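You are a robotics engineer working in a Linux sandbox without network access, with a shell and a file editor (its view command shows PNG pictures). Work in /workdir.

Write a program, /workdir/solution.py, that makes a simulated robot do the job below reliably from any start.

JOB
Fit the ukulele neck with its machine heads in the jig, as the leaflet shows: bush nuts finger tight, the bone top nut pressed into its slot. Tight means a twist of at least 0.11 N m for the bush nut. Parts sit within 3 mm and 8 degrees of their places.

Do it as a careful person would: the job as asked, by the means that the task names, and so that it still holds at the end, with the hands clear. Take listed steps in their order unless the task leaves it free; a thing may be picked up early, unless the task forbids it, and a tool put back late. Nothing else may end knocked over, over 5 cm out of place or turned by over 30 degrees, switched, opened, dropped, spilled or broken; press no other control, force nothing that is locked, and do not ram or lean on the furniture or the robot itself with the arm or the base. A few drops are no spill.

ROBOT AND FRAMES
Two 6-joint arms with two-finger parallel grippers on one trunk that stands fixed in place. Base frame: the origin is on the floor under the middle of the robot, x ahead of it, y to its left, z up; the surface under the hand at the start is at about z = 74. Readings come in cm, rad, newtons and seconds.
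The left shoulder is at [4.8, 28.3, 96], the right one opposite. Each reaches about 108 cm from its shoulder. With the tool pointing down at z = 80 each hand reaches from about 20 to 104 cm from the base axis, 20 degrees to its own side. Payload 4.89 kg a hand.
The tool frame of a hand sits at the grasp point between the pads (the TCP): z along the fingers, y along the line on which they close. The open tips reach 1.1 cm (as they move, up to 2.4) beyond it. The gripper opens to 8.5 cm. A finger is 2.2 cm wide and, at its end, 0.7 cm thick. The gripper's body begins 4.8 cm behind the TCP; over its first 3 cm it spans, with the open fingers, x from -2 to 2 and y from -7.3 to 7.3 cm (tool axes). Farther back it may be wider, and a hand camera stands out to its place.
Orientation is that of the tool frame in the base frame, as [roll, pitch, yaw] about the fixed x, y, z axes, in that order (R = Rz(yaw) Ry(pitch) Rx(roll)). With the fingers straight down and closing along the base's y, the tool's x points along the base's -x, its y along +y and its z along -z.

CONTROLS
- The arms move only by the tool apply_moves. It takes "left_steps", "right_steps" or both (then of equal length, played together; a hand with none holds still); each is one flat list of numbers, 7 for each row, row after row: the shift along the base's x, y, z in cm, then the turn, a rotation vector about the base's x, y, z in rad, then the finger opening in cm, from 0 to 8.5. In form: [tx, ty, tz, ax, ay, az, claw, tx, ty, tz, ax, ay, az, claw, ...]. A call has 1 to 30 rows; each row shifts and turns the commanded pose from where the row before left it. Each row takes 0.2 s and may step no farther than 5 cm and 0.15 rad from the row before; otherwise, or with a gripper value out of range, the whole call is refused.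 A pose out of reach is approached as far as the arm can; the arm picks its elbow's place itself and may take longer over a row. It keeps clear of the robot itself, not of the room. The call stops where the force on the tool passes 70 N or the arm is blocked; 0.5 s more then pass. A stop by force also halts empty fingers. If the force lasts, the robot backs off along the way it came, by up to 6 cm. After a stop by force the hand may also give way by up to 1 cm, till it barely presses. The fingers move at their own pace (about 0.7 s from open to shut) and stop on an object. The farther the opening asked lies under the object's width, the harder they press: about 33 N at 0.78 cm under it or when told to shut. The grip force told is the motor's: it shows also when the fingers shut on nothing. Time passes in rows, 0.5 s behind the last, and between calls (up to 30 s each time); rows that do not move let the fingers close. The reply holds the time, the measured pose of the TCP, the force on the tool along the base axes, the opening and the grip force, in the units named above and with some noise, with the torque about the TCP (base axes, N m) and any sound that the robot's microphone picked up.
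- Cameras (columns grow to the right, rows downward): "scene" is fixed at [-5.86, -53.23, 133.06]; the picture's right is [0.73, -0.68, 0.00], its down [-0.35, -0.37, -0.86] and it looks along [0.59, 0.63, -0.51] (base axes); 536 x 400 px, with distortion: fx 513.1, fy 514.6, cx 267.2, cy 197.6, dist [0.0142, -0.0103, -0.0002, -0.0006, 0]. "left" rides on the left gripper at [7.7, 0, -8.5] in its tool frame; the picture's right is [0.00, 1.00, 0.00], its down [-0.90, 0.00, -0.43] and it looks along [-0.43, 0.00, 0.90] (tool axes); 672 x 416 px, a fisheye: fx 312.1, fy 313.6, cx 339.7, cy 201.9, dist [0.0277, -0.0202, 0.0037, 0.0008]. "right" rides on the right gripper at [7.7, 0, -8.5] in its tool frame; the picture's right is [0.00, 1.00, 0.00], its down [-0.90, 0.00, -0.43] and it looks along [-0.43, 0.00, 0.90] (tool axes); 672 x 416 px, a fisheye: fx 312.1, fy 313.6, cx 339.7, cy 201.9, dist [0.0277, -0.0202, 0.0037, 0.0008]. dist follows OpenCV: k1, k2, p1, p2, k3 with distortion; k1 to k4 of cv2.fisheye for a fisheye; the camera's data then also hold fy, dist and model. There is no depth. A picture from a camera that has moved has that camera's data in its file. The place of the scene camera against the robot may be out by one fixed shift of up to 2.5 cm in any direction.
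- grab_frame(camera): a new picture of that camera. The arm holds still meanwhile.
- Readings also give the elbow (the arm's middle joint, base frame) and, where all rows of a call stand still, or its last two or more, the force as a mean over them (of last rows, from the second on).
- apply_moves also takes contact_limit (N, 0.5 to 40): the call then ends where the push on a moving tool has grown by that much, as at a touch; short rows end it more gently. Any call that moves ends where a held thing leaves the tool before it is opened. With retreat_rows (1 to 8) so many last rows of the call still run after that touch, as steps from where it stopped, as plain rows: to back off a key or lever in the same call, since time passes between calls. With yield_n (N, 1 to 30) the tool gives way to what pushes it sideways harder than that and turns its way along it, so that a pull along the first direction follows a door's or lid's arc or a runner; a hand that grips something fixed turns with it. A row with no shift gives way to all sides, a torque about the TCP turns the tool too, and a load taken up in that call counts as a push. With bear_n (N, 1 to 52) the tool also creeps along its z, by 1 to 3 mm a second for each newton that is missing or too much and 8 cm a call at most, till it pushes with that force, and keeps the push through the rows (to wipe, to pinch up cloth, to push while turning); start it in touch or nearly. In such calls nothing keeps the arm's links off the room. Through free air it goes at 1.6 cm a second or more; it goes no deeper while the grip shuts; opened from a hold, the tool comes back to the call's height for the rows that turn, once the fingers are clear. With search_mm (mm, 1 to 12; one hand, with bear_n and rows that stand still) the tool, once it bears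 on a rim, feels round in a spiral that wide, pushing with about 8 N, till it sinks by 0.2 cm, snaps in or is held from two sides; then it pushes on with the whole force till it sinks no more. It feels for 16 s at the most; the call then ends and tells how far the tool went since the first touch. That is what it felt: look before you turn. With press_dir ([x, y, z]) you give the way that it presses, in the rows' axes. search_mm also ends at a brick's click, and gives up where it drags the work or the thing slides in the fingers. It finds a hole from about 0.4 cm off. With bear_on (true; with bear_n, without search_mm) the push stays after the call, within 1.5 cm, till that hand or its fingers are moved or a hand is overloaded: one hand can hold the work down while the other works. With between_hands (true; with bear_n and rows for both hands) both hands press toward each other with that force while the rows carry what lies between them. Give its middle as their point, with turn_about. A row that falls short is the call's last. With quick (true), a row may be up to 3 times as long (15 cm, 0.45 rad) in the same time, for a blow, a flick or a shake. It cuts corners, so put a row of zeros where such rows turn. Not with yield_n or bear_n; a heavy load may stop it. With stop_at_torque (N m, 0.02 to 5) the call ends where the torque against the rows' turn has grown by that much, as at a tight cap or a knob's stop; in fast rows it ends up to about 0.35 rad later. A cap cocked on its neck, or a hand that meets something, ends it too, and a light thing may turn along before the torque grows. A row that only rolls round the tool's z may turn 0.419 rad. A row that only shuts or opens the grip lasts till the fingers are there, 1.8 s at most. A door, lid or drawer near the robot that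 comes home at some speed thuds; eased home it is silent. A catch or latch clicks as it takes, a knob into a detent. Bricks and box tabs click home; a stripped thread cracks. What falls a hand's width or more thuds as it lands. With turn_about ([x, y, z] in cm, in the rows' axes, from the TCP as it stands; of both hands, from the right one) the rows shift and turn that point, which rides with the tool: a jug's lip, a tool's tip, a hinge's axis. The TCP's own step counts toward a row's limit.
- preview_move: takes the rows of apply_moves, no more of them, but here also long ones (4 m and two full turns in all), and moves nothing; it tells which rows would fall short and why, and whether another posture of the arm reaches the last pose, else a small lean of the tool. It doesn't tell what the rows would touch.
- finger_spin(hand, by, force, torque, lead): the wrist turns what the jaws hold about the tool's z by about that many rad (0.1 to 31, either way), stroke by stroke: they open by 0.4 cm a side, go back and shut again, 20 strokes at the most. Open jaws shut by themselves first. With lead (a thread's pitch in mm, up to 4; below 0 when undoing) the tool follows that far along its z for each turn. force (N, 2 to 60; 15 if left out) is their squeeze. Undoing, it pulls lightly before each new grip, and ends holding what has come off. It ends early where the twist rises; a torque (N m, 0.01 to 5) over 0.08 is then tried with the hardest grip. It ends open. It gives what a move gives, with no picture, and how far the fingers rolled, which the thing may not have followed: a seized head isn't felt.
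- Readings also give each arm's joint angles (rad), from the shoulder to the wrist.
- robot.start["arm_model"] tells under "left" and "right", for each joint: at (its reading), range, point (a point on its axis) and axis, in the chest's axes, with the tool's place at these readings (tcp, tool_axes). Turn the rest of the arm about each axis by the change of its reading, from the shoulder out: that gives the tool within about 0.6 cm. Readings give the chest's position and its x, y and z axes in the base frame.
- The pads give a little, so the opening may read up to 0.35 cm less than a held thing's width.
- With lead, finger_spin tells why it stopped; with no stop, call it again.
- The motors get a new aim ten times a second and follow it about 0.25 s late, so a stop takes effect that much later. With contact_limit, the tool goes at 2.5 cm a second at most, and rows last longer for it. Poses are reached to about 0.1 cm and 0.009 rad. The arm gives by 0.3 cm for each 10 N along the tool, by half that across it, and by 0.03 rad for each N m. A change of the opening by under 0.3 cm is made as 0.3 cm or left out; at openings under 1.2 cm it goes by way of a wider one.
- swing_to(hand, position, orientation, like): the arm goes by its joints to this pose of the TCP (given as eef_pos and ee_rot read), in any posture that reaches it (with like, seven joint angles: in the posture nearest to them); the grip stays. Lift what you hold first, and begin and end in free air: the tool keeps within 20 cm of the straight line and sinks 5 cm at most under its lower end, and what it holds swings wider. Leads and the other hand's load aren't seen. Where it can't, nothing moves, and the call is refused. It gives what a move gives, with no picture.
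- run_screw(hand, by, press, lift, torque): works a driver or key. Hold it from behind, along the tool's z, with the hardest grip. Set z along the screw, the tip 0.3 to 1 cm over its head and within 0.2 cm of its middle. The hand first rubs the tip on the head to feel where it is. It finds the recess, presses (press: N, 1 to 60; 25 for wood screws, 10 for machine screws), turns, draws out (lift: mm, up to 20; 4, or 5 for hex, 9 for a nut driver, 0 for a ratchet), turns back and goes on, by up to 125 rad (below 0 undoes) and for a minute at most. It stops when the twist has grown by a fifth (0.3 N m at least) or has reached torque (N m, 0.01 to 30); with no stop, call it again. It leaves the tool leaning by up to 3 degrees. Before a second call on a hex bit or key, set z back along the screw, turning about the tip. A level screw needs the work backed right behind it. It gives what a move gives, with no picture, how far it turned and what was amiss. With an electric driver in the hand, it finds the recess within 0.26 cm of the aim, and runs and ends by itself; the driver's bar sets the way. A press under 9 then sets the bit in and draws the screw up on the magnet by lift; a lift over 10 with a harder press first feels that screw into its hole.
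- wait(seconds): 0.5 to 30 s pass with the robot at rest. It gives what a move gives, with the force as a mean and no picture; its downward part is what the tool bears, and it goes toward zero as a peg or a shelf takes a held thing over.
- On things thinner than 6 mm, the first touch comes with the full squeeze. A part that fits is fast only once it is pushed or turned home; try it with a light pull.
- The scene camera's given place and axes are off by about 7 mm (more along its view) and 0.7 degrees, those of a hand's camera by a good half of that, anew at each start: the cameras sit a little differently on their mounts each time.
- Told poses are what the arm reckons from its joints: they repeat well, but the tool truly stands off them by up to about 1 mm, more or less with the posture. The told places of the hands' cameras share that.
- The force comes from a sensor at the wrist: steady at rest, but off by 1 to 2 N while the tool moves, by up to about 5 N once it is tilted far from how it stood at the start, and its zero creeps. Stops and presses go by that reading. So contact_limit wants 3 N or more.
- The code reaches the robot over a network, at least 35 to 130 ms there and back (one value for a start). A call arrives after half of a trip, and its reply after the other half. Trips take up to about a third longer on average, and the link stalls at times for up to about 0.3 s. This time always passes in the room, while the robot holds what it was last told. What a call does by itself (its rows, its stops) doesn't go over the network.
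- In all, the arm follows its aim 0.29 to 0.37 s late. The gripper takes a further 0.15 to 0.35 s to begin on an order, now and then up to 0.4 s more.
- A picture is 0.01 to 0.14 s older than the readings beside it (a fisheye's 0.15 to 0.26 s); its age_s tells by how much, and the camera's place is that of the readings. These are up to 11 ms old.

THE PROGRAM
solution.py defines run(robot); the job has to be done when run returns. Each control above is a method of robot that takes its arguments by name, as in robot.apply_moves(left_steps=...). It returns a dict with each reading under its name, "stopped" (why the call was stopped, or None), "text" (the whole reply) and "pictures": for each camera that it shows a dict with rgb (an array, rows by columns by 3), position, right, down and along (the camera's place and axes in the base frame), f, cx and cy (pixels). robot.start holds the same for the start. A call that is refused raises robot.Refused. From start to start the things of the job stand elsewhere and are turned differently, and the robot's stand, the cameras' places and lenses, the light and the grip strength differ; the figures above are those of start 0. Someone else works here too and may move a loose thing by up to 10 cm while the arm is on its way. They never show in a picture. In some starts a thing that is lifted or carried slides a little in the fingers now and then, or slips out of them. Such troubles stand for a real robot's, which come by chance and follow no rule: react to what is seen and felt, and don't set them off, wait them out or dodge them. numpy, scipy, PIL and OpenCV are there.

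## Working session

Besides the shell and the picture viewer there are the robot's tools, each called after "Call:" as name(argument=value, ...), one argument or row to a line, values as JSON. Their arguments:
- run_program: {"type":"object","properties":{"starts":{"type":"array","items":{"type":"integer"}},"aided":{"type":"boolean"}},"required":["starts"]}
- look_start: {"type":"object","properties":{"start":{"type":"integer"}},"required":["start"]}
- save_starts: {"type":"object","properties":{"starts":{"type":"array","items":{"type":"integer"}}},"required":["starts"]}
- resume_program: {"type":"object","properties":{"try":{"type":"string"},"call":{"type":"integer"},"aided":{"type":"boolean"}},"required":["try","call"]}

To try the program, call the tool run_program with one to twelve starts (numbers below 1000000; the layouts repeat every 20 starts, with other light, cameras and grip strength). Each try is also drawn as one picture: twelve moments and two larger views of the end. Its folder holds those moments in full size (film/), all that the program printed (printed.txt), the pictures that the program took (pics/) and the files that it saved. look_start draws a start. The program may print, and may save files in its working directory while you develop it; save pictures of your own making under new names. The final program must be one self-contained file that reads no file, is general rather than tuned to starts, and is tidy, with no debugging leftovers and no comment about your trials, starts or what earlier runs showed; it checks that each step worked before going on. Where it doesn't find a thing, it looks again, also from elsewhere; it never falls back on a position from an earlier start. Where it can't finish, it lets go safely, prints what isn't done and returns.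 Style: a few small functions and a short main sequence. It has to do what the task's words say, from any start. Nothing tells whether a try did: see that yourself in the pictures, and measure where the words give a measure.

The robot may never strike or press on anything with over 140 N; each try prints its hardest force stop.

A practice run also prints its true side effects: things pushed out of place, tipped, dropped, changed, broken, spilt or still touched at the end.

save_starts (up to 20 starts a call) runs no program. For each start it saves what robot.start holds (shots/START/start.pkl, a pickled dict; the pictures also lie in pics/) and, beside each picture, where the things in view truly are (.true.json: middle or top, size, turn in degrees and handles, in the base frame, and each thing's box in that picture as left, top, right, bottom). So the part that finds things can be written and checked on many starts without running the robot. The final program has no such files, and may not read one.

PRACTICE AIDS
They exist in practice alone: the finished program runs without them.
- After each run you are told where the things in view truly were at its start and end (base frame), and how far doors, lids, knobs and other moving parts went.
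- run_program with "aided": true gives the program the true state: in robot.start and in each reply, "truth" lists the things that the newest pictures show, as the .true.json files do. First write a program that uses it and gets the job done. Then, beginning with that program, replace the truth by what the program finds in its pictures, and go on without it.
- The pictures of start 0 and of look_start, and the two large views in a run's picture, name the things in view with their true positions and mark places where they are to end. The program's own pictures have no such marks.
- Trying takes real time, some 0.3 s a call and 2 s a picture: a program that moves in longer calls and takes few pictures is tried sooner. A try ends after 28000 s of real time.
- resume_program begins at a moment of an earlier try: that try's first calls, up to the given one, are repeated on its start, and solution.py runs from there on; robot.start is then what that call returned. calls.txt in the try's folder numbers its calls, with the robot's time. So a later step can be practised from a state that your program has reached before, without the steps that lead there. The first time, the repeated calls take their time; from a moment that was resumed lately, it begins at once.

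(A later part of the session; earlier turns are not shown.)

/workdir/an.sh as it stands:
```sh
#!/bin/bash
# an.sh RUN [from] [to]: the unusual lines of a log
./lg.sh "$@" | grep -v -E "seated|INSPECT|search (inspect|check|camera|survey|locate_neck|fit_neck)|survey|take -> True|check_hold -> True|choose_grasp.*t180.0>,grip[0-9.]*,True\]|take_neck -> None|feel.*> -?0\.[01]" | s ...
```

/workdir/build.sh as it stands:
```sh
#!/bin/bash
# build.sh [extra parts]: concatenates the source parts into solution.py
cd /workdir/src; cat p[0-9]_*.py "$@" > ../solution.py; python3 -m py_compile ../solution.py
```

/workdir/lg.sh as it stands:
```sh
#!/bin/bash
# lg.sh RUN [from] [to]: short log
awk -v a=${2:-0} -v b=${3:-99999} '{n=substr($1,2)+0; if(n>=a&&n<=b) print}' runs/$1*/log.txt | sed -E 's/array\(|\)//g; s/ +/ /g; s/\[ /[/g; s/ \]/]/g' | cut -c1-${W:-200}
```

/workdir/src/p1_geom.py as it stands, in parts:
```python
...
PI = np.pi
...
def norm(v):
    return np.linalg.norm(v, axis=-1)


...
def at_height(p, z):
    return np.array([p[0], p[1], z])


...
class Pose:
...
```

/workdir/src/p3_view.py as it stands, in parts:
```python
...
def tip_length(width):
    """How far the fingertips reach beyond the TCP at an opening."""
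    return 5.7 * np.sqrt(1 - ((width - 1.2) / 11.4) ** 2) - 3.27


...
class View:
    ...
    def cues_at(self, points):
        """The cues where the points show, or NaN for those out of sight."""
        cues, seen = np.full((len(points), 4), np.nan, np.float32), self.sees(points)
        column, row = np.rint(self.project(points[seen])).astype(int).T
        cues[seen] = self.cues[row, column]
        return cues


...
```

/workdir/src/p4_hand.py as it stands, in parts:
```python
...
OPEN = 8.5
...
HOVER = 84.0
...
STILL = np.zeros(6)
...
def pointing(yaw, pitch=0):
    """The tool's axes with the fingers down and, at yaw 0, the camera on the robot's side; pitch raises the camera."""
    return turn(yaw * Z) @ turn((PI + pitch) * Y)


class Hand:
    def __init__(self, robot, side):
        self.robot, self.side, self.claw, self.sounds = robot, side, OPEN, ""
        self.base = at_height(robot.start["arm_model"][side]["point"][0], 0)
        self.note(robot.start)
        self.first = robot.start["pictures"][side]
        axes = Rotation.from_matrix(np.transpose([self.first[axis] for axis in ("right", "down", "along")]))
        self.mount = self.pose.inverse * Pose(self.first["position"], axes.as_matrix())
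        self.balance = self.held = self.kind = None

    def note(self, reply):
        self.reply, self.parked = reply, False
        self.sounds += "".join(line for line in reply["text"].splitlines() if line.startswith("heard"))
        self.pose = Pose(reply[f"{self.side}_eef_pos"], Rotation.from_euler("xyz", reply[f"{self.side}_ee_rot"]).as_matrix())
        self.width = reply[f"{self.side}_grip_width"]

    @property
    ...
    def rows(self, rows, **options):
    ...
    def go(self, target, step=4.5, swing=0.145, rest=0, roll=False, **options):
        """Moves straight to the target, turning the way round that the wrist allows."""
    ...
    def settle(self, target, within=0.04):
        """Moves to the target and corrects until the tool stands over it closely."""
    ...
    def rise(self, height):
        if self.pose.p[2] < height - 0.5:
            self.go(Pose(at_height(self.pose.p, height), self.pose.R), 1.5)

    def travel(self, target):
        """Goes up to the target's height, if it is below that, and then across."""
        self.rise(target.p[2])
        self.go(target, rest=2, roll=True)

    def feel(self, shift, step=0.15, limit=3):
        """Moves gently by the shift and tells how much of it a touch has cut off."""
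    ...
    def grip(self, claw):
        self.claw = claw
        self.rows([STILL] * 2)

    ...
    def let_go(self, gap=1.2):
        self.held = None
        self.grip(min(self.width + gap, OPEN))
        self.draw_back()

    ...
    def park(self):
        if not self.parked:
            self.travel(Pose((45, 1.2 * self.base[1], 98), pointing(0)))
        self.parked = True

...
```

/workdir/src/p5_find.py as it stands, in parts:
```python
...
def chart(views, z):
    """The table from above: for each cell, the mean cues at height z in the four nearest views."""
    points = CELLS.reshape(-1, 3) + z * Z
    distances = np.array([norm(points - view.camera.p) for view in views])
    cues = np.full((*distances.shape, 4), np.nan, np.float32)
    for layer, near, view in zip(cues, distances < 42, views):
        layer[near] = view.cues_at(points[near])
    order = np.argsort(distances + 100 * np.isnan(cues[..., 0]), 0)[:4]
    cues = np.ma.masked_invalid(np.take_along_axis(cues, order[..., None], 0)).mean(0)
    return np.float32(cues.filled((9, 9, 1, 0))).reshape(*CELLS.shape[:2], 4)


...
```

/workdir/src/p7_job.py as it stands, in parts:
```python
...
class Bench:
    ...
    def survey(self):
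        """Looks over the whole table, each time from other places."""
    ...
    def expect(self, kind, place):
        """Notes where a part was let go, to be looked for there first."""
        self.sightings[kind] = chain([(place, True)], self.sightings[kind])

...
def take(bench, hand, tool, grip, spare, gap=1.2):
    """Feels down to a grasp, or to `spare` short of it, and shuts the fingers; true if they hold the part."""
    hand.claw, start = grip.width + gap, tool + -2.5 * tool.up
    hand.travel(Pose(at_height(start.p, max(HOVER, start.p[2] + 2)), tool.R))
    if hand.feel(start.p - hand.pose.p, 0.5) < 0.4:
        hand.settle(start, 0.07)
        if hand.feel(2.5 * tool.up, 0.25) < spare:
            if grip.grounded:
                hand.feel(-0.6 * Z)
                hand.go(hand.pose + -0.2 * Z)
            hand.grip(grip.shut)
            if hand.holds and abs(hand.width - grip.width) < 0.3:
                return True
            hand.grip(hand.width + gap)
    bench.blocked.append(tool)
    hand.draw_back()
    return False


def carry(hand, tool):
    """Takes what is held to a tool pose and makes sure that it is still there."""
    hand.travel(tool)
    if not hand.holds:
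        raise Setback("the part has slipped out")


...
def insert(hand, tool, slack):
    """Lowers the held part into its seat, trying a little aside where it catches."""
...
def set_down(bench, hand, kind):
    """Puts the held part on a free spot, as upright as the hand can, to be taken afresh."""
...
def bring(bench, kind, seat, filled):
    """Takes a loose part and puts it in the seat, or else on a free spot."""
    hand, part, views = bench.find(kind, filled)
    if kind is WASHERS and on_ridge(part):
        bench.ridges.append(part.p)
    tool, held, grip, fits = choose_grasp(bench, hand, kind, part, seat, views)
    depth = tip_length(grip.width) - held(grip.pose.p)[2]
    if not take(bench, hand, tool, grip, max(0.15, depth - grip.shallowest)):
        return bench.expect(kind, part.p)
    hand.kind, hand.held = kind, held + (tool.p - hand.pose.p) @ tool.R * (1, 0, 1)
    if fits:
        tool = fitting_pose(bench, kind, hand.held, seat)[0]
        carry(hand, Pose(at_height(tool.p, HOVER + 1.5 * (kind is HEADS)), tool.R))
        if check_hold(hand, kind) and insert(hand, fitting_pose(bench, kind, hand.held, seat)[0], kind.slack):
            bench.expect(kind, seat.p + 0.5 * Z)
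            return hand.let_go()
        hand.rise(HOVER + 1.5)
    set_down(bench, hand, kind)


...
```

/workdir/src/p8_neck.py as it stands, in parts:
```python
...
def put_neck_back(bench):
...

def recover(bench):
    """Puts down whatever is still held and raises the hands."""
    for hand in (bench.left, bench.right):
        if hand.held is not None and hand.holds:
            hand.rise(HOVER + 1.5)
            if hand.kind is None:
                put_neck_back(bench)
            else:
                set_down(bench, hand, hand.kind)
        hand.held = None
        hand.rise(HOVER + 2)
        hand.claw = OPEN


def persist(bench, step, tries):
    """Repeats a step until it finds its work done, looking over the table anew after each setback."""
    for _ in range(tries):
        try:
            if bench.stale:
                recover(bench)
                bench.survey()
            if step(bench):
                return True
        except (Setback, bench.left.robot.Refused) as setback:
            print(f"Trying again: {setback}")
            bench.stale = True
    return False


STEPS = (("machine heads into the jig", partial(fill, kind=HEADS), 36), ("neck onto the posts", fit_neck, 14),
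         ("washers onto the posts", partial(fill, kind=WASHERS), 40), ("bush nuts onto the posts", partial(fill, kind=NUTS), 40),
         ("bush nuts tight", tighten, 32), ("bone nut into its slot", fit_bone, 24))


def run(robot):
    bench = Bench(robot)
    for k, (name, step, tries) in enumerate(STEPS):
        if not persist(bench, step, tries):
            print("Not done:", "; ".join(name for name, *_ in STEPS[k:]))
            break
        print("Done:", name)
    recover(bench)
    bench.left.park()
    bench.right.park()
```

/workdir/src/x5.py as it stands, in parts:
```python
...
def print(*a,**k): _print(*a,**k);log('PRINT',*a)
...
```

```bash
cd /workdir && for s in 180 183 184 187 189 195 197; do echo == $s; grep -h -E "INSPECT|END" runs/048_start$s/log.txt | sed -E 's/^\[([0-9]+) ([0-9]+)s\].*real ([0-9]+)/\2:\3/' | tr '\n' ' '; echo; ls -l --time-style=full-iso runs/048_start$s/log.txt | cut -c30-; done; ls -la runs/048_start185; free -m; df -h /workdir | tail -1
```

```text
== 180
45:88 127:277 176:340 293:479 348:537 348:538 348:542 543:1942 543:1942 639:2058 702:2154 765:2251 816:2332 862:2394 897:2444 934:2494 1020:2614 1146:2807 1291:3125 1291:3125 1348:3214 1396:3285 1455:3373 1539:3519 1588:3594 1588:3595 1673:3712 1725:3789 1725:3789 1749:3831 1749:3832 1758:3839 
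9 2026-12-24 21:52:19.413914517 +0000 runs/048_start180/log.txt
== 183
49:90 140:288 196:361 339:523 389:574 502:1936 502:1936 502:1941 640:2100 640:2100 697:2187 753:2269 807:2357 861:2449 861:2449 924:2547 968:2601 1053:2727 1146:2877 1276:3159 1344:3247 1398:3322 1452:3401 1452:3402 1536:3532 1536:3533 1561:3576 1561:3576 1570:3584 
9 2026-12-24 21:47:59.629905022 +0000 runs/048_start183/log.txt
== 184
46:87 160:311 209:377 258:439 326:516 326:516 326:521 485:1722 485:1722 569:1985 630:2063 682:2144 744:2248 744:2248 801:2336 865:2438 925:2535 980:2616 980:2616 1094:2780 1233:3061 1233:3064 1288:3148 1288:3149 1297:3157 
8 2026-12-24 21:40:55.789889531 +0000 runs/048_start184/log.txt
== 187
47:76 128:278 176:336 232:415 287:488 287:488 287:493 405:1690 405:1690 497:1985 551:2047 607:2124 659:2210 659:2210 718:2310 770:2391 832:2494 900:2586 951:2663 951:2664 1052:2834 1052:2836 1109:3027 1109:3038 1173:3121 
8 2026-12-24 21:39:40.573886782 +0000 runs/048_start187/log.txt
== 189
47:76 128:277 180:337 254:450 327:551 568:1983 644:2070 732:2309 908:2568 976:2660 976:2661 976:2668 1215:3136 1215:3136 1273:3226 1325:3306 1378:3386 1435:3473 1435:3474 1502:3582 1553:3658 1605:3740 1703:3905 1771:4005 1771:4005 1874:4166 1935:4325 1965:4381 1997:4443 2107:4787 2164:4886 2220:4983 2278:5079 2334:5171 2391:5268 2448:5367 2505:5462 2562:5566 2619:5663 2675:5753 2731:5845 2788:5934 2844:6027 2900:6109 2957:6186 3013:6265 3069:6351 3126:6438 3135:6446 
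5 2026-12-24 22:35:04.990008287 +0000 runs/048_start189/log.txt
== 195
47:74 150:308 223:416 309:527 400:1675 
 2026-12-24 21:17:07.009837310 +0000 runs/048_start195/log.txt
== 197
48:90 166:313 248:412 314:488 380:558 380:558 380:562 578:1984 578:1984 633:2054 687:2131 743:2225 798:2308 798:2308 874:2425 926:2507 989:2595 1042:2676 1042:2677 1210:3165 1266:3239 1326:3313 1388:3393 1453:3478 1503:3551 1503:3551 1532:3610 1532:3610 1541:3617 
0 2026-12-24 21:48:34.797906307 +0000 runs/048_start197/log.txt
total 248
drwxr-xr-x   4 agent agent   4096 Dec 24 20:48 .
drwxr-xr-x 101 agent agent   4096 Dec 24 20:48 ..
drwxr-xr-x   2 agent agent  20480 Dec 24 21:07 .link
-rw-r--r--   1 agent agent   6777 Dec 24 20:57 log.txt
drwxr-xr-x   2 agent agent   4096 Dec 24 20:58 pics
-rw-r--r--   1 agent agent     33 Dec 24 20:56 printed.txt
-rw-r--r--   1 agent agent  62232 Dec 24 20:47 solution.py
-rw-r--r--   1 agent agent 137668 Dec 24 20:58 views.pkl
               total        used        free      shared  buff/cache   available
Mem:            3984         339        3625          13         248        3645
Swap:              0           0           0
/dev/vda        252G  4.3G   77G   6% /
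```

```bash
cd /workdir && ./lg.sh 048_start189 835 960 | grep -v seated; cat src/dev.py
```

```text
[840 1797s] locate bone nut [#836,#838,#840] [53.19, -13.89, 75.31] [270] 2.60 -> [0.68,<[53.11 -13.87 75.33] y82.4 t0.0>]
[840 1797s] choose_grasp -> [<[53.11 -13.87 77.91] y172.4 t180.0>,<[0. 0. 2.57] y90.0 t180.0>,grip0.58,True]
[842 1806s] feel left [0.02, 0.03, -3.6] 0.50 -> 0.03
[844 1811s] feel left [-0. , -0. , -2.5] 0.25 -> 0.03
[845 1813s] take -> True
[847 1817s] !! apply_moves stopped in row 9 (left hand: the held thing left the tool; the commanded pose is now the measured one []
[847 1817s] PRINT Trying again: stopped in row 9 (left hand: the held thing left the tool; the commanded pose is now the measured one
[876 1861s] survey -> None
[882 1874s] search inspect [#878,#880,#882] [0.51,<[69.07 19.53 77.75] y-90.0 t0.0>]
[882 1874s] INSPECT <[68.99 19.6 75.29] y-89.9 t0.0> <[0.08 0.07 2.45] y-0.1 t0.0> truth neck [69.0, 4.7, 77.5]y-90t0 real 4166
[888 1912s] locate bone nut [#884,#886,#888] [68.97, 15.69, 78.34] [270] 2.60 -> [0.56,<[68.97 15.77 78.08] y-90.1 t106.6>]
[888 1912s] choose_grasp -> [<[68.96 15.15 80.29] y-88.2 t154.2>,<[0.4 0. 2.26] y-180.0 t99.2>,grip3.55,False]
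[890 1919s] feel left [-0.06, -0.06, -2.01] 0.50 -> -0.01
[892 1924s] feel left [-0.01, 1.09, -2.25] 0.25 -> 0.79
[893 1926s] take -> False
[900 1935s] search inspect [#896,#898,#900] [0.52,<[69.06 19.54 77.72] y-90.1 t0.0>]
[900 1935s] INSPECT <[68.99 19.6 75.29] y-89.9 t0.0> <[0.06 0.06 2.43] y-0.2 t0.0> truth neck [69.0, 4.7, 77.5]y-90t0 real 4325
[906 1944s] locate bone nut [#902,#904,#906] [68.97, 15.77, 78.08] [270] 2.60 -> [0.64,<[68.98 15.75 78.05] y-89.1 t98.8>]
[906 1944s] choose_grasp -> [<[69. 14.98 80.27] y-88.7 t165.7>,<[-0.2 0. 2.34] y-180.0 t95.5>,grip3.55,False]
[908 1951s] feel left [0.03, -0.03, -2.02] 0.50 -> 0.01
[910 1955s] feel left [-0.01, 0.62, -2.42] 0.25 -> 0.86
[911 1957s] take -> False
[917 1965s] search inspect [#913,#915,#917] [0.52,<[69.05 19.55 77.73] y-90.0 t0.0>]
[917 1965s] INSPECT <[68.99 19.6 75.29] y-89.9 t0.0> <[0.06 0.06 2.44] y-0.1 t0.0> truth neck [69.0, 4.7, 77.5]y-90t0 real 4381
[923 1973s] locate bone nut [#919,#921,#923] [68.98, 15.75, 78.05] [270] 2.60 -> [0.66,<[68.98 15.76 78.05] y-90.3 t98.5>]
[923 1973s] choose_grasp -> [<[68.97 15.55 80.32] y-88.9 t154.2>,<[0.8 0. 2.14] y180.0 t107.2>,grip3.55,False]
[925 1981s] feel left [0.02, 0.07, -2.05] 0.50 -> -0.08
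[927 1985s] feel left [-0.01, 1.09, -2.25] 0.25 -> 0.87
[928 1987s] take -> False
[935 1997s] search inspect [#931,#933,#935] [0.51,<[69.06 19.54 77.73] y-90.1 t0.0>]
[935 1997s] INSPECT <[68.99 19.6 75.29] y-89.9 t0.0> <[0.07 0.06 2.44] y-0.2 t0.0> truth neck [69.0, 4.7, 77.5]y-90t0 real 4443
[941 2005s] locate bone nut [#937,#939,#941] [68.98, 15.76, 78.05] [270] 2.60 -> [0.64,<[68.96 15.75 78.07] y-92.5 t98.2>]
[941 2005s] choose_grasp -> [<[68.96 14.69 80.22] y-89.0 t173.1>,<[-0.8 0. 2.26] y0.0 t88.7>,grip3.55,False]
[943 2012s] feel left [-0.02, -0.05, -2.01] 0.50 -> 0.03
[945 2017s] feel left [0.02, 0.3 , -2.48] 0.25 -> -0.04
[946 2019s] take -> True
[946 2019s] free_spot left 1.22 -> <[58. 14.5 74.] y62.1 t110.1>
[950 2032s] !! apply_moves stopped in row 5 (left hand: the force on the tool passed its limit at 76 N (the readings are from after the stop; the commanded pose is now the measured one []
[950 2032s] set_down left bone nut RAISED Setback('stopped in row 5 (left hand: the force on the tool passed its limit at 76 N (the readings are from after the stop; the commanded pose is now the meas
[950 2032s] PRINT Trying again: stopped in row 5 (left hand: the force on the tool passed its limit at 76 N (the readings are from after the stop; the commanded pose is now the measured one
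[951 2033s] free_spot left 1.22 -> <[58. 14.5 74.] y62.1 t110.1>
[955 2041s] feel left [-0., -0., -4.] 0.20 -> 3.99
[958 2046s] set_down left bone nut -> None
import sys,glob,pickle,time,os
os.environ['OMP_NUM_THREADS']='1';os.environ['OPENBLAS_NUM_THREADS']='1'
for f in sorted(glob.glob('/workdir/src/p[0-9]_*.py')): exec(compile(open(f).read(),f,'exec'))
from vt import tile
np.set_printoptions(suppress=True,precision=3,linewidth=200)
Pose.__repr__=lambda s:f"<{s.p.round(2)} yaw {np.degrees(s.yaw):.1f} tilt {np.degrees(s.tilt):.1f}>"
def loadrun(d):
    LOG,TR=pickle.load(open(d+'/log.pkl','rb'))
    fs=sorted(f for f in glob.glob(d+'/pics/*.png') if '/000_' not in f)
    assert len(fs)==len(LOG)
    for f,p in zip(fs,LOG):
        p['file']=f;p['tool']=Pose(p['p'],p['R']);p['told']=Pose(p['position'],Rotation.from_matrix(np.array([p['right'],p['down'],p['along']]).T).as_matrix())
        p['rgb']=cv2.imread(f)[:,:,::-1].copy()
    if os.path.exists(d+'/mount.pkl'): M={k:Pose(*v) for k,v in pickle.load(open(d+'/mount.pkl','rb')).items()}
    else:
        M={}
        for side in('left','right'):
            ps=[p for p in LOG if p['side']==side and p['tag']=='survey'];q,M[side]=camera_mount(ps,ps[0]['tool'].inverse*ps[0]['told']);print(d,side,round(q,2),M[side].p,np.degrees(Rotation.from_matrix(M[side].R).as_euler('xyz')))
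        pickle.dump({k:(m.p,m.R) for k,m in M.items()},open(d+'/mount.pkl','wb'))
    for p in LOG: p['mount']=M[p['side']]
    return LOG,TR
def view(p): return View(p,p['tool']*p['mount'],p['tool'],p['width'])
def groups(LOG,name):
    ps=[p for p in LOG if p['tag']==name];return [ps[i:i+3] for i in range(0,len(ps),3)]
def draw(v,model,pose,half=45,S=4,c=None,dots=True):
    c=np.round(v.project(pose.p if c is None else c)).astype(int)
    im=cv2.warpAffine(v.rgb[:,:,::-1].astype(np.uint8),np.array([[S,0,S*(half-c[0])],[0,S,S*(half-c[1])]],float),(2*half*S,2*half*S),flags=cv2.INTER_CUBIC)
    if model is not None and dots:
        for q in v.edges(model,pose)[1]: cv2.circle(im,tuple(np.round((q-c+half)*S).astype(int)),1,(0,255,0),-1)
    return im
def flat(v,pose,x0,x1,y0,y1,z=0,res=.02,grid=1):
    xs=np.arange(x0,x1,res);ys=np.arange(y1,y0,-res);P=pose(np.stack([*np.meshgrid(xs,ys),np.full((len(ys),len(xs)),z)],-1))
    im=v.sample(v.project(P),np.ascontiguousarray(v.rgb[:,:,::-1]).astype(np.uint8))
    if grid:
        o=im.copy()
        for a in np.arange(np.ceil(x0),x1,grid): k=int(round((a-x0)/res));cv2.line(o,(k,0),(k,9999),(255,255,0),1);cv2.putText(im,'%g'%a,(k+1,10),0,.35,(0,0,255),1)
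        for a in np.arange(np.ceil(y0),y1,grid): k=int(round((y1-a)/res));cv2.line(o,(0,k),(9999,k),(255,255,0),1);cv2.putText(im,'%g'%a,(0,k-1),0,.35,(0,0,255),1)
        im=cv2.addWeighted(im,.8,o,.2,0)
    return im
def fitdims(f,D,S,cols=range(6),iters=4):
    D=np.array(D,float)
    for it in range(iters):
        A=[];b=[];m=f(D);dm=[]
        for e in np.eye(len(D)):
            for h in(1e-4,-1e-4):
                m2=f(D+h*e)
                if m2.shape==m.shape: dm.append((m2[:,:3]-m[:,:3])/h);break
        for s in S:
            V,P=s;s[1]=P=fit(m,P,V,reaches=(3,2));JD=[];JP=[];o=[];W=P(m[:,:3])
            for v in V:
                pts,px,n,l=v.edges(m,P)
                if not len(pts): continue
                idx=[np.argmin(norm(W-p)) for p in pts];off,c=v.nearest_edge(px,n,2.5);w=np.sqrt(l*c**2/(c**2+9)/(1+(off/.7)**2))
                sl=((v.project(pts[:,None]+.01*np.eye(3))-px[:,None])*n[:,None]).sum(-1)*100
                JP.append(np.hstack([sl,np.cross(pts-P.p,sl)])*w[:,None]);JD.append(np.array([((d[idx]@P.R.T)*sl).sum(1) for d in dm]).T*w[:,None]);o.append(off*w)
            JP,JD,o=map(np.concatenate,(JP,JD,o));JP=JP[:,list(cols)]
            K=lambda B:B-JP@np.linalg.lstsq(JP,B,rcond=1e-4)[0];A.append(K(JD));b.append(K(o))
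        D=D+np.linalg.lstsq(np.vstack(A+[np.eye(len(D))*10]),np.r_[np.concatenate(b),np.zeros(len(D))],rcond=None)[0]
    print('D',D,np.array([match(f(D),P,V) for V,P in S]));return D
def loadv(f): return [View(d,Pose(*d['cam']),Pose(*d['tool']),d['width']) for d in pickle.load(open(f,'rb'))]
def survey(s):
    d=glob.glob(f'/workdir/runs/02[56]_start{20+s}')[0];V=loadv(d+'/survey.pkl')
    for G in(V[:6],V[6:]):
        b=table_tint([dict(rgb=v.rgb) for v in G])
        for v in G: v.balance=b
    return V,pickle.load(open(d+'/truth.pkl','rb'))[0]
JIGS=[(64,9.6),(64,9.6),(64,14.6),(69,14.6),(74,19.6),(69,14.6),(74,9.6),(69,9.6),(69,4.6),(69,19.6),(64,9.6),(64,4.6),(69,19.6),(74,19.6),(74,14.6),(74,24.6),(64,14.6),(64,14.6),(74,14.6),(69,9.6)]
import warnings;warnings.simplefilter('ignore')

class Fake: pass
def fakebench(s,views):
    b=Bench.__new__(Bench);b.views=views;b.jig=Pose((*JIGS[s],75.2),turn(-PI/2*Z));b.blocked=[];b.ridges=[];b.neck=None
    for side,y in(('left',42),('right',-42)):
        h=Hand.__new__(Hand);h.base=np.array([6,y,0.]);h.side=side;setattr(b,side,h)
    return b
def drawgrasp(v,K,P,tool,w,half=70,S=2):
    im=draw(v,K.model,P,half,S);c=np.round(v.project(P.p)).astype(int)
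    for sg in(1,-1):
        t=tip_length(w);q=tool(np.array([(-1.1,sg*w/2,t),(1.1,sg*w/2,t),(1.1,sg*(w/2+.7),t),(-1.1,sg*(w/2+.7),t)]))
        cv2.polylines(im,[np.int32((v.project(q)-c+half)*S)],True,(255,0,255),1)
    a,b=np.int32((v.project(tool(np.array([(0,0,t),(2,0,t)])))-c+half)*S);cv2.line(im,tuple(a),tuple(b),(0,255,255),1)
    return im
def runviews(d):
    d=glob.glob(f'/workdir/runs/{d}*')[0];out={}
    with open(d+'/views.pkl','rb') as f:
        while True:
            try: p=pickle.load(f)
            except EOFError: break
            p['dir']=d;out[p['index']]=p
    fs=sorted((f for f in glob.glob(d+'/pics/*.png') if '/000_' not in f),key=lambda f:int(os.path.basename(f).split('_')[0]))
    if len(fs)==len(out)+2: fs=fs[2:]
    if len(fs)!=len(out): print('WARNING pics',len(fs),'views',len(out))
    for f,k in zip(fs,sorted(out)): out[k]['file']=f
    return out
def getv(R,*idx):
    V=[]
    for i in idx:
        p=R[i];f=p['file']
        v=View(dict(p,rgb=cv2.imread(f)[:,:,::-1].copy()),Pose(*p['cam']),Pose(*p['tool']),p['width'],p['balance']);v.truth=p['truth'];V.append(v)
    return V
def tr(v,name): return [(t['centre'],t['yaw'],t['tilt']) for t in v.truth if name in t['name'] and 'stand' not in t['name']]
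```

```bash
cd /workdir; cat src/x7.py src/x10.py src/x11.py; ./an.sh 048_start180 | grep -B6 -A3 "left the tool in\|!! apply" | head -80
```

```text
def devhand(robot,side='left',claw=0.0):
    h=Hand.__new__(Hand);h.robot=robot;h.side=side;h.claw=claw;h.base=np.array([6,42. if side=='left' else -42,0]);h.held=None
    h.note(robot.apply_moves(**{side+'_steps':[0,0,0,0,0,0,claw]*2}));return h
def run(robot):
    h=devhand(robot,'left',3.0);rng=np.random.default_rng(0)
    def washer():
        r=robot.grab_frame(camera='left');return min((t for t in r['truth'] if 'washer' in t['name']),key=lambda t:norm(np.array(t['centre'])-h.pose(2*Z)))
    h.rise(80);t=washer()
    for pitch,claw,shut,yaw in((.45,3,1.5,1.5),(.6,3,1.5,1.0),(.6,2.6,1.5,.5),(.6,2.6,1.35,0),(.75,3,1.5,.5),(.75,3,1.35,1.2)):
      out=[]
      for off in(-.35,-.2,-.05,.1,.25,.4):
        try:
            h.claw=claw;Rk=pointing(yaw,pitch);flatx=unit(Rk[:,0]*(1,1,0));c=np.array(t['centre'])+Rk[:,1]*rng.uniform(-.15,.15)
            tool=Pose(at_height(c-off*flatx,74)-Rk@(-1.1,0,tip_length(1.8)),Rk)
            h.go(tool+.9*Z,rest=1);h.feel(-1.4*Z,.25);h.go(h.pose+-.25*Z);e=(tool.p-h.pose.p)@flatx
            h.grip(shut);w=h.width;out.append(f"| {off+e:.2f} g{h.reply['left_gripper_force']:.0f}");h.go(h.pose+1.3*Z,.5,rest=1);t=washer()
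            out.append(f"t{t['tilt']}" if t['centre'][2]>74.5 else 'NO')
            if t['centre'][2]>74.5: h.feel(-1.5*Z,.25);h.grip(2.5);h.go(h.pose+.8*Z,rest=1);t=washer()
        except Setback as e: out.append('LOST');h.grip(2.5);t=washer()
      print(pitch,claw,shut,*out)

# ---- dev: go on from the middle of an earlier try
_run2=run
def run(robot):
    global STEPS
    r=robot.apply_moves(left_steps=[0,0,0,0,0,0,8.5]*5,right_steps=[0,0,0,0,0,0,8.5]*5)
    pics={s:robot.grab_frame(camera=s)['pictures'][s] for s in('left','right')}
    robot.start=dict(r,pictures=pics,arm_model={s:dict(point=[(6,y,0)]) for s,y in(('left',42),('right',-42))})
    def first(bench): bench.inspect();bench.stale=True;return True
    STEPS=(('first',first,1),)+STEPS[FROM:UPTO]
    _run2(robot)
_bench2=Bench.__init__
def _b2(self,robot): _bench2(self,robot);self.jig=Pose((*JIGAT,75.2),turn(-PI/2*Z)) if JIGAT else None
Bench.__init__=_b2
FROM,UPTO,JIGAT=5,6,(73.95,9.55)
def practise(bench):
    bench.inspect();h=bench.left
    for side in(.5,-.5):
        tool=h.handiest(bench.jig*NECK_SEAT*g.pose for g in NECK_GRIPS)+side*X
        take(bench,h,tool,NECK_GRIPS[0],.6,gap=2.5);h.let_go(2.2)
        for i in range(3):
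            bench.inspect();bench.nudges=0
            if straighten(bench): break
    return True
STEPS=STEPS[:5]+(STEPS[5],('practise',practise,1));UPTO=7
[249] feel right -3.7 -> 0.32
[249] lower_neck -> True
[289] PRINT Done: neck onto the posts
[295] locate washer -> [0.81,<[53.33 -20.05 75.7] y0.1 t0.0>]
[295] choose_grasp -> [<[53.63 -20.22 78.28] y150.1 t145.6>,<[-1.17 0. 2.32] y145.0 t145.6>,grip1.8,True]
[310] grip 1.45 1.65 4.3
[311] !! apply_moves stopped in row 3 (left hand: the held thing left the tool; the commanded pose is now the measured one []
[311] PRINT Trying again: stopped in row 3 (left hand: the held thing left the tool; the commanded pose is now the measured one
[352] locate washer -> [0.76,<[53.66 -15.23 75.67] y-1.0 t0.0>]
[357] grip 1.2 1.75 18.0
--
[504] feel left -2.06 -> 0.82
[506] take -> False
[519] locate washer -> [0.78,<[53.98 -21.07 74.87] y0.1 t0.0>]
[519] choose_grasp -> [<[53.89 -20.72 77.47] y-74.9 t145.6>,<[-1.17 0. 2.35] y-77.5 t145.6>,grip1.8,True]
[525] feel left [-0. , -0. , -0.6] -> 0.58
[527] grip 1.45 1.72 5.2
[528] !! apply_moves stopped in row 3 (left hand: the held thing left the tool; the commanded pose is now the measured one []
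[528] PRINT Trying again: stopped in row 3 (left hand: the held thing left the tool; the commanded pose is now the measured one
[569] locate washer -> [0.74,<[53.97 -21.12 74.85] y4.2 t0.0>]
[569] choose_grasp -> [<[53.85 -20.78 77.45] y-70.8 t145.6>,<[-1.17 -0. 2.35] y-77.5 t145.6>,grip1.8,True]
[575] feel left [-0. , -0. , -0.6] -> 0.52
[577] grip 1.45 1.75 7.2
[578] !! apply_moves stopped in row 3 (left hand: the held thing left the tool; the commanded pose is now the measured one []
[578] PRINT Trying again: stopped in row 3 (left hand: the held thing left the tool; the commanded pose is now the measured one
[619] locate washer -> [0.79,<[54.02 -21.11 74.86] y0.4 t0.0>]
[619] choose_grasp -> [<[53.92 -20.76 77.46] y-74.6 t145.6>,<[-1.17 0. 2.35] y-77.5 t145.6>,grip1.8,True]
--
[809] feel right -4. -> 1.48
[812] set_down right bone nut -> None
[826] locate bone nut -> [0.70,<[52.03 5.51 74.57] y136.0 t0.0>]
[840] feel left -1.31 -> 0.25
[840] insert -> True
[851] feel left [-0. , -0. , -1.3] -> 0.44
[852] !! apply_moves None ['heard: snap']
[852] bear {'bear_n': 28} <[64.18 3.28 81.47] y90.1 t179.8>
[853] press -> True
[860] PRINT Done: bone nut into its slot
```

View /workdir/runs/048_start189/film.png

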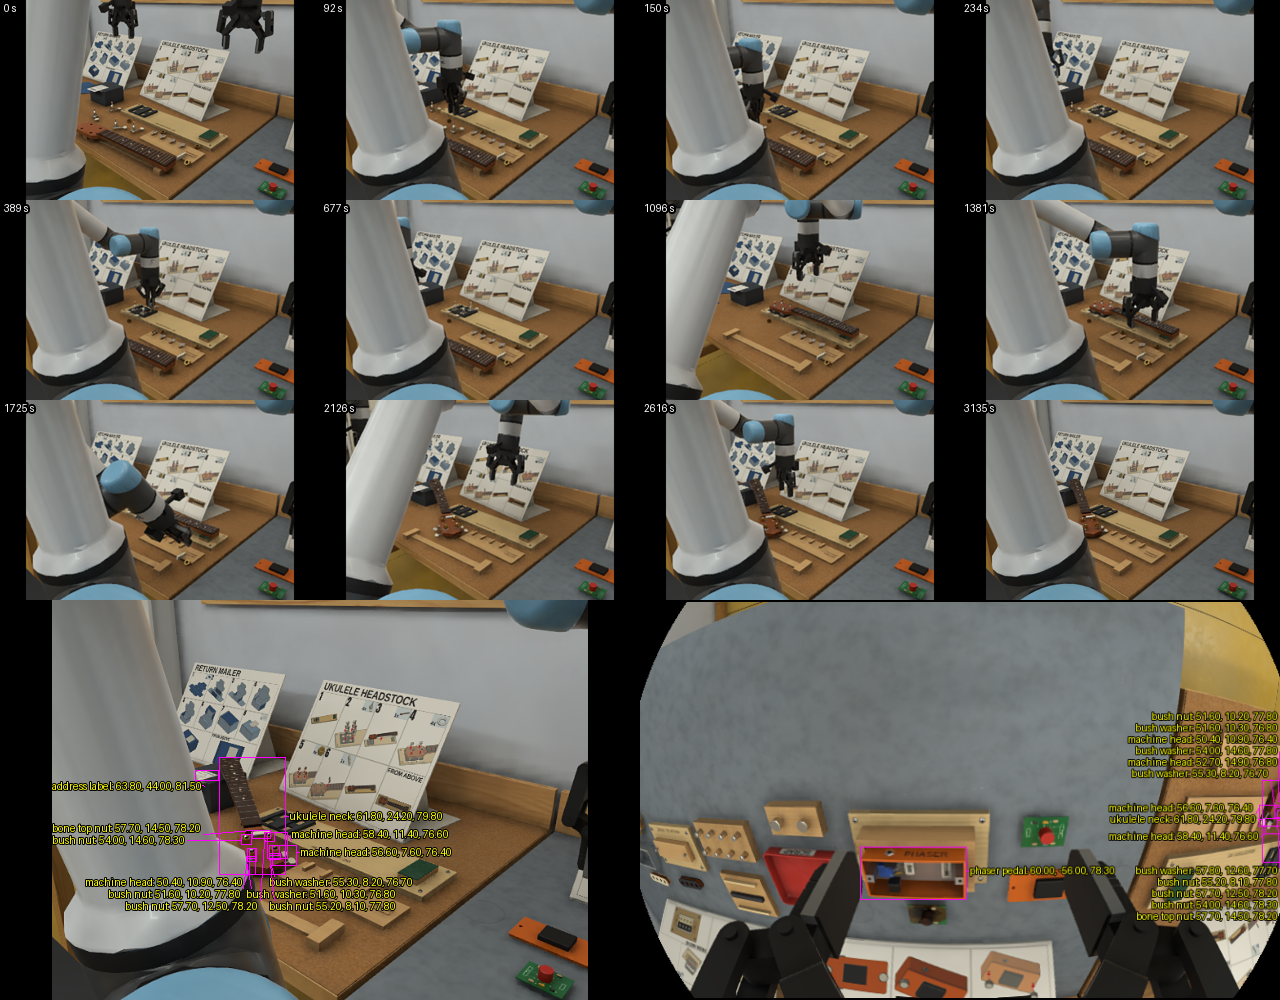

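```bash
cd /workdir && cp -r src src_bak3 && cat > src/x7.py <<'EOF'

def devhand(robot,side='left',claw=0.0):
    h=Hand.__new__(Hand);h.robot=robot;h.side=side;h.claw=claw;h.base=np.array([6,42. if side=='left' else -42,0]);h.held=None;h.sounds=''
    h.note(robot.apply_moves(**{side+'_steps':[0,0,0,0,0,0,claw]*2}));return h
def run(robot):
    h=devhand(robot,'left',4.8)
    def f(tag): print(tag,h.pose.p.round(2),np.round(h.reply['left_ft_force'],2),np.round(h.reply['left_torque'],3),h.width)
    r=robot.grab_frame(camera='left');print([(t['name'],t['centre']) for t in r['truth'] if 'neck' in t['name']])
    for pitch in(0,.45):
      tool=Pose((73.95,9.55-5.49,77.9+tip_length(3.55)+1.1*np.sin(pitch)*.5),pointing(PI/2,pitch));tool+=2.2*(tool.up*(-1,-1,0))
      h.claw=4.8;h.travel(Pose(at_height(tool.p,85),tool.R));f('hover')
      h.go(tool+2.5*Z,rest=2);f('above')
      for k in(1,2,3,3): h.rows([STILL]*k);f(f'still{k}')
      h.feel(-2.5*Z,.25);f('down');h.grip(0);f('gripped')
      for d in(.3,.3,.3): h.go(h.pose+d*Z,.3,rest=3);f('lift')
      h.feel(-1.0*Z,.15);h.grip(4.8);f('open');h.go(h.pose+2*Z,rest=3);f('off')
    r=robot.grab_frame(camera='left');print([(t['name'],t['centre']) for t in r['truth'] if 'neck' in t['name']])
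EOF
./build.sh x7.py
```

```text
(no output)
```

Call:
resume_program(
  try="037_start46",
  call=303,
  aided=true,
)

```text
start 46: the program ran to its end; ended at 593 s after 32 calls; force stops 0; side effects: none; picture: runs/049_start46/film.png
truly, at the start (base frame, cm): ukulele neck middle [51.5, 6.7, 76.7], turned 93.0 degrees; machine head middle [61.7, 14.0, 76.3], turned -171.0 degrees; bush washer middle [63.3, -7.5, 75.7], turned -90.0 degrees; machine head middle [62.4, 25.3, 76.3], turned -164.0 degrees; bush washer middle [63.3, -11.7, 75.7], turned -90.0 degrees; machine head middle [62.5, 4.8, 76.3], turned 94.0 degrees; bush washer middle [63.3, -15.9, 75.7], turned -90.0 degrees; machine head middle [60.9, 0.1, 76.3], turned -93.0 degrees; bush washer middle [63.3, -20.1, 75.7], turned -90.0 degrees; bush nut middle [45.1, -20.4, 74.4], turned 162.0 degrees; bush nut middle [70.1, -29.2, 74.4], turned -19.0 degrees; bush nut middle [59.8, -29.8, 74.4], turned 32.0 degrees; bush nut middle [63.5, -3.9, 74.4], turned 49.0 degrees; bone top nut middle [56.3, -18.6, 74.5], turned -172.0 degrees; address label middle [68.8, 34.0, 81.5], turned -90.0 degrees; fittings board middle [61.5, -16.5, 74.8], turned -90.0 degrees
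truly, at the end (base frame, cm): ukulele neck middle [74.0, -5.1, 77.5], turned -90.0 degrees; machine head middle [70.4, 7.2, 77.5], turned 90.0 degrees; bush washer middle [62.5, 10.0, 74.1], turned -119.0 degrees; machine head middle [77.5, 12.0, 77.5], turned -90.0 degrees; bush washer middle [63.3, -11.7, 75.7], turned -90.0 degrees; machine head middle [77.5, 6.9, 77.5], turned -90.0 degrees; bush washer middle [63.3, -15.9, 75.7], turned -90.0 degrees; machine head middle [70.4, 12.4, 77.5], turned 91.0 degrees; bush washer middle [63.3, -20.1, 75.7], turned -90.0 degrees; bush nut middle [45.1, -20.4, 74.4], turned 162.0 degrees; bush nut middle [70.1, -29.2, 74.4], turned -19.0 degrees; bush nut middle [59.8, -29.8, 74.4], turned 32.0 degrees; bush nut middle [63.5, -3.9, 74.4], turned 49.0 degrees; bone top nut middle [56.3, -18.6, 74.5], turned -172.0 degrees; leaflet middle [95.3, 3.4, 87.3], turned -96.0 degrees; fittings board middle [61.5, -16.5, 74.8], turned -90.0 degrees
truly, parts that move: blue mailer right front ear turns from 90 (shut) to 0 (open) degrees: -0 at the start, -0 to -0 on the way, -0 at the end; blue mailer front wall turns from 90 (shut) to 0 (open) degrees: 0 at the start, 0 to 0 on the way, -0 at the end; blue mailer right inner wall turns from 90 (shut) to 0 (open) degrees: -0 at the start, -0 to -0 on the way, 0 at the end; blue mailer right wall top turns from 90 (shut) to 0 (open) degrees: -0 at the start, -0 to -0 on the way, -0 at the end; blue mailer right back ear turns from 90 (shut) to 0 (open) degrees: -0 at the start, -0 to -0 on the way, -0 at the end
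[('ukulele neck', [74.0, -5.2, 77.5]), ('neck stand', [51.0, -6.8, 74.8])]
hover [73.98  4.06 84.94] [-0.5  0.3  1. ] [-0.05 -0.07  0.  ] 5.01
above [73.92  4.06 82.76] [-0.2  0.1  0.7] [-0.02 -0.04  0.  ] 4.68
still1 [73.92  4.06 82.76] [-0.1  0.2  0.8] [-0.02 -0.03  0.  ] 4.68
still2 [73.92  4.06 82.76] [-0.3  0.3  0.9] [-0.03 -0.06  0.  ] 4.68
still3 [73.92  4.06 82.76] [-0.2  0.3  1. ] [-0.03 -0.03  0.02] 4.68
still3 [73.92  4.06 82.76] [-0.2  0.4  0.9] [-0.05 -0.03  0.01] 4.68
down [73.92  4.07 80.24] [0.  0.3 0.8] [-0.04 -0.01  0.  ] 4.68
gripped [73.92  4.07 80.23] [-0.2  0.2  1.2] [-0.02 -0.05  0.01] 3.6
lift [73.91  4.07 80.43] [ 0.   0.1 -1.2] [ 0.04 -0.01  0.  ] 3.6
lift [73.94  4.07 80.8 ] [-0.2  0.  -1.4] [ 0.06 -0.04 -0.03] 3.6
lift [73.91  4.07 81.13] [ 0.  -0.4 -1.6] [ 0.07 -0.01 -0.03] 3.6
open [73.98  4.1  80.26] [-0.1  0.4  0.8] [-0.05 -0.03  0.01] 4.83
off [73.98  4.07 82.26] [0.1 0.4 0.5] [-0.05  0.   -0.01] 4.83
hover [73.94  4.95 85.06] [-0.9 -1.   0.3] [ 0.15 -0.12  0.05] 4.83
above [73.96  5.01 82.87] [-1.5 -1.4  0.9] [ 0.24 -0.2   0.1 ] 4.83
still1 [73.96  5.02 82.87] [-1.1 -1.3  1. ] [ 0.24 -0.15  0.08] 4.83
still2 [73.96  5.02 82.87] [-1.  -1.3  1.1] [ 0.26 -0.14  0.06] 4.83
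still3 [73.95  5.02 82.87] [-1.1 -1.3  1. ] [ 0.24 -0.15  0.07] 4.83
still3 [73.95  5.02 82.87] [-1.  -1.6  1. ] [ 0.28 -0.13  0.07] 4.83
down [73.98  5.02 80.37] [-1.2 -1.4  1. ] [ 0.25 -0.16  0.06] 4.83
gripped [73.98  5.02 80.37] [-1.4 -1.4  1. ] [ 0.27 -0.17  0.07] 3.6
lift [73.98  5.01 80.6 ] [-1.2 -1.2 -0.9] [ 0.23 -0.15  0.06] 3.6
lift [73.98  5.   80.94] [-1.4 -1.4 -1.3] [ 0.27 -0.17  0.06] 3.6
lift [73.97  4.99 81.25] [-1.  -1.4 -1. ] [ 0.23 -0.14  0.04] 3.6
open [73.98  5.06 80.38] [-1.2 -1.2  1.1] [ 0.22 -0.15  0.08] 4.83
off [73.96  5.06 82.37] [-0.9 -1.3  0.5] [ 0.2  -0.12  0.05] 4.83
[('ukulele neck', [74.0, -5.1, 77.5])]
```

```bash
cd /workdir && cat > ed.py <<'EOF'
import glob
def sub(a,b,n=1):
    fs=[f for f in glob.glob('/workdir/src/p[0-9]_*.py') if a in open(f).read()]
    assert len(fs)==1,(fs,a)
    s=open(fs[0]).read();assert s.count(a)==n,(fs,a,s.count(a));open(fs[0],'w').write(s.replace(a,b))
EOF
python3 /tmp/e1.py; cd src && python3 t16.py
```

```text
start 86 84 0.4
views 158 158 0.8
jig 305 242 3.6
<[69.  20.  75.5] yaw -90.0 tilt 0.0>
blobs 308 242 7.1
[(array([55.297,  9.977, 73.967]), np.True_), (array([52.551, 17.026, 74.051]), np.True_), (array([53.213, 31.744, 74.035]), np.True_), (array([62.029, 31.623, 74.078]), np.True_)]
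heads 308 243 27.7
(np.float64(0.5637885785364554), <[68.97 15.77 78.08] yaw -90.7 tilt 106.6>)
bone 308 275 30.0
(np.float64(0.3001140714614514), <[67.88 15.01 78.79] yaw 11.3 tilt 113.5>)
head 308 275 33.1
<[69.05 19.52 77.72] yaw -90.0 tilt 0.3>
neck 308 275 34.3
```

```bash
cd /workdir && cat > /tmp/e2.py <<'EOF'
import sys; sys.path.insert(0,'/workdir')
from ed import sub
sub('''    distances = np.array([norm(points - view.camera.p) for view in views])
    cues = np.full((*distances.shape, 4), np.nan, np.float32)
    for layer, near, view in zip(cues, distances < 42, views):
        layer[near] = view.cues_at(points[near])
    order = np.argsort(distances + 100 * np.isnan(cues[..., 0]), 0)[:4]
''','''    distances = np.array([norm(points - view.camera.p) for view in views], np.float32)
    cues = np.full((*distances.shape, 4), np.nan, np.float16)
    for layer, near, view in zip(cues, distances < 42, views):
        layer[near] = view.cues_at(points[near])
    order = np.argsort(np.where(np.isnan(cues[..., 0]), np.inf, distances), 0)[:4]
''')
sub('''        self.width = reply[f"{self.side}_grip_width"]
''','''        self.width, self.load = reply[f"{self.side}_grip_width"], -reply[f"{self.side}_ft_force"][2]
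''')
sub('''        self.balance = self.held = self.kind = None
''','''        self.balance = self.held = self.kind = self.tare = None
''')
sub('''        hand.settle(start, 0.07)
        if hand.feel(2.5 * tool.up, 0.25) < spare:
''','''        hand.settle(start, 0.07)
        hand.tare = hand.load
        if hand.feel(2.5 * tool.up, 0.25) < spare:
''')
sub('''def carry(hand, tool):
''','''def comes_away(hand):
    """Lifts a small part a little; where something heavier comes with it, puts it back and lets go."""
    hand.go(hand.pose + 0.5 * Z, 0.5, rest=3)
    if hand.load - hand.tare < 1.3:
        return True
    hand.feel(-0.6 * Z)
    hand.let_go()
    return False


def carry(hand, tool):
''')
sub('''    hand.kind, hand.held = kind, held + (tool.p - hand.pose.p) @ tool.R * (1, 0, 1)
''','''    hand.kind, hand.held = kind, held + (tool.p - hand.pose.p) @ tool.R * (1, 0, 1)
    if not comes_away(hand):
        bench.blocked.append(tool)
        return bench.expect(kind, part.p)
''')
sub('''def recover(bench):
    """Puts down whatever is still held and raises the hands."""
    for hand in (bench.left, bench.right):
        if hand.held is not None and hand.holds:
            hand.rise(HOVER + 1.5)
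            if hand.kind is None:
                put_neck_back(bench)
            else:
                set_down(bench, hand, hand.kind)
        hand.held = None
        hand.rise(HOVER + 2)
        hand.claw = OPEN


def persist(bench, step, tries):
    """Repeats a step until it finds its work done, looking over the table anew after each setback."""
    for _ in range(tries):
        try:
            if bench.stale:
                recover(bench)
                bench.survey()
            if step(bench):
                return True
        except (Setback, bench.left.robot.Refused) as setback:
            print(f"Trying again: {setback}")
            bench.stale = True
    return False
''','''def recover(bench):
    """Puts down whatever is still held and raises the hands."""
    for hand in (bench.left, bench.right):
        if hand.held is not None and hand.holds:
            hand.rise(HOVER + 1.5)
            if hand.kind is None:
                put_neck_back(bench)
            else:
                set_down(bench, hand, hand.kind)
        hand.held = None
        hand.rise(HOVER + 2)
        hand.claw = OPEN


def work(step, bench):
    """One go at a step, after a fresh look over the table if that is due."""
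    if bench.stale:
        recover(bench)
        bench.survey()
    return step(bench)


def withdraw(bench):
    recover(bench)
    bench.left.park()
    bench.right.park()
    return True


def persist(bench, action, tries):
    """Repeats an action until it finds its work done."""
    for _ in range(tries):
        try:
            if action(bench):
                return True
        except (Setback, bench.left.robot.Refused) as setback:
            print(f"Trying again: {setback}")
            bench.stale = True
    return False
''')
sub('''        if not persist(bench, step, tries):''','''        if not persist(bench, partial(work, step), tries):''')
sub('''    recover(bench)
    bench.left.park()
    bench.right.park()
''','''@@@''',2)
EOF
python3 - <<'EOF'
s=open('/tmp/e2.py').read()
s=s[:s.index("sub('''    recover(bench)\n    bench.left.park()")]
s+='''
f='/workdir/src/p8_neck.py';t=open(f).read()
i=t.rindex('    recover(bench)')
t=t[:i]+'    if not persist(bench, withdraw, 4):\\n        print("Not done: hands clear")\\n'
open(f,'w').write(t)
'''
open('/tmp/e2.py','w').write(s)
EOF
python3 /tmp/e2.py; tail -22 src/p8_neck.py; cd src && python3 t16.py
```

```text
            if action(bench):
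                return True
        except (Setback, bench.left.robot.Refused) as setback:
            print(f"Trying again: {setback}")
            bench.stale = True
    return False


STEPS = (("machine heads into the jig", partial(fill, kind=HEADS), 36), ("neck onto the posts", fit_neck, 14),
         ("washers onto the posts", partial(fill, kind=WASHERS), 40), ("bush nuts onto the posts", partial(fill, kind=NUTS), 40),
         ("bush nuts tight", tighten, 32), ("bone nut into its slot", fit_bone, 24))


def run(robot):
    bench = Bench(robot)
    for k, (name, step, tries) in enumerate(STEPS):
        if not persist(bench, partial(work, step), tries):
            print("Not done:", "; ".join(name for name, *_ in STEPS[k:]))
            break
        print("Done:", name)
    if not persist(bench, withdraw, 4):
        print("Not done: hands clear")
start 86 84 0.4
views 158 158 0.6
jig 276 242 3.0
<[69.  20.  75.5] yaw -90.0 tilt 0.0>
blobs 283 242 6.0
[(array([55.297,  9.977, 73.967]), np.True_), (array([52.551, 17.026, 74.051]), np.True_), (array([53.213, 31.744, 74.035]), np.True_), (array([62.029, 31.623, 74.078]), np.True_)]
heads 283 243 25.7
(np.float64(0.5637885785364554), <[68.97 15.77 78.08] yaw -90.7 tilt 106.6>)
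bone 283 275 28.3
(np.float64(0.3001140714614514), <[67.88 15.01 78.79] yaw 11.3 tilt 113.5>)
head 283 275 32.0
<[69.05 19.52 77.72] yaw -90.0 tilt 0.3>
neck 283 275 33.4
```

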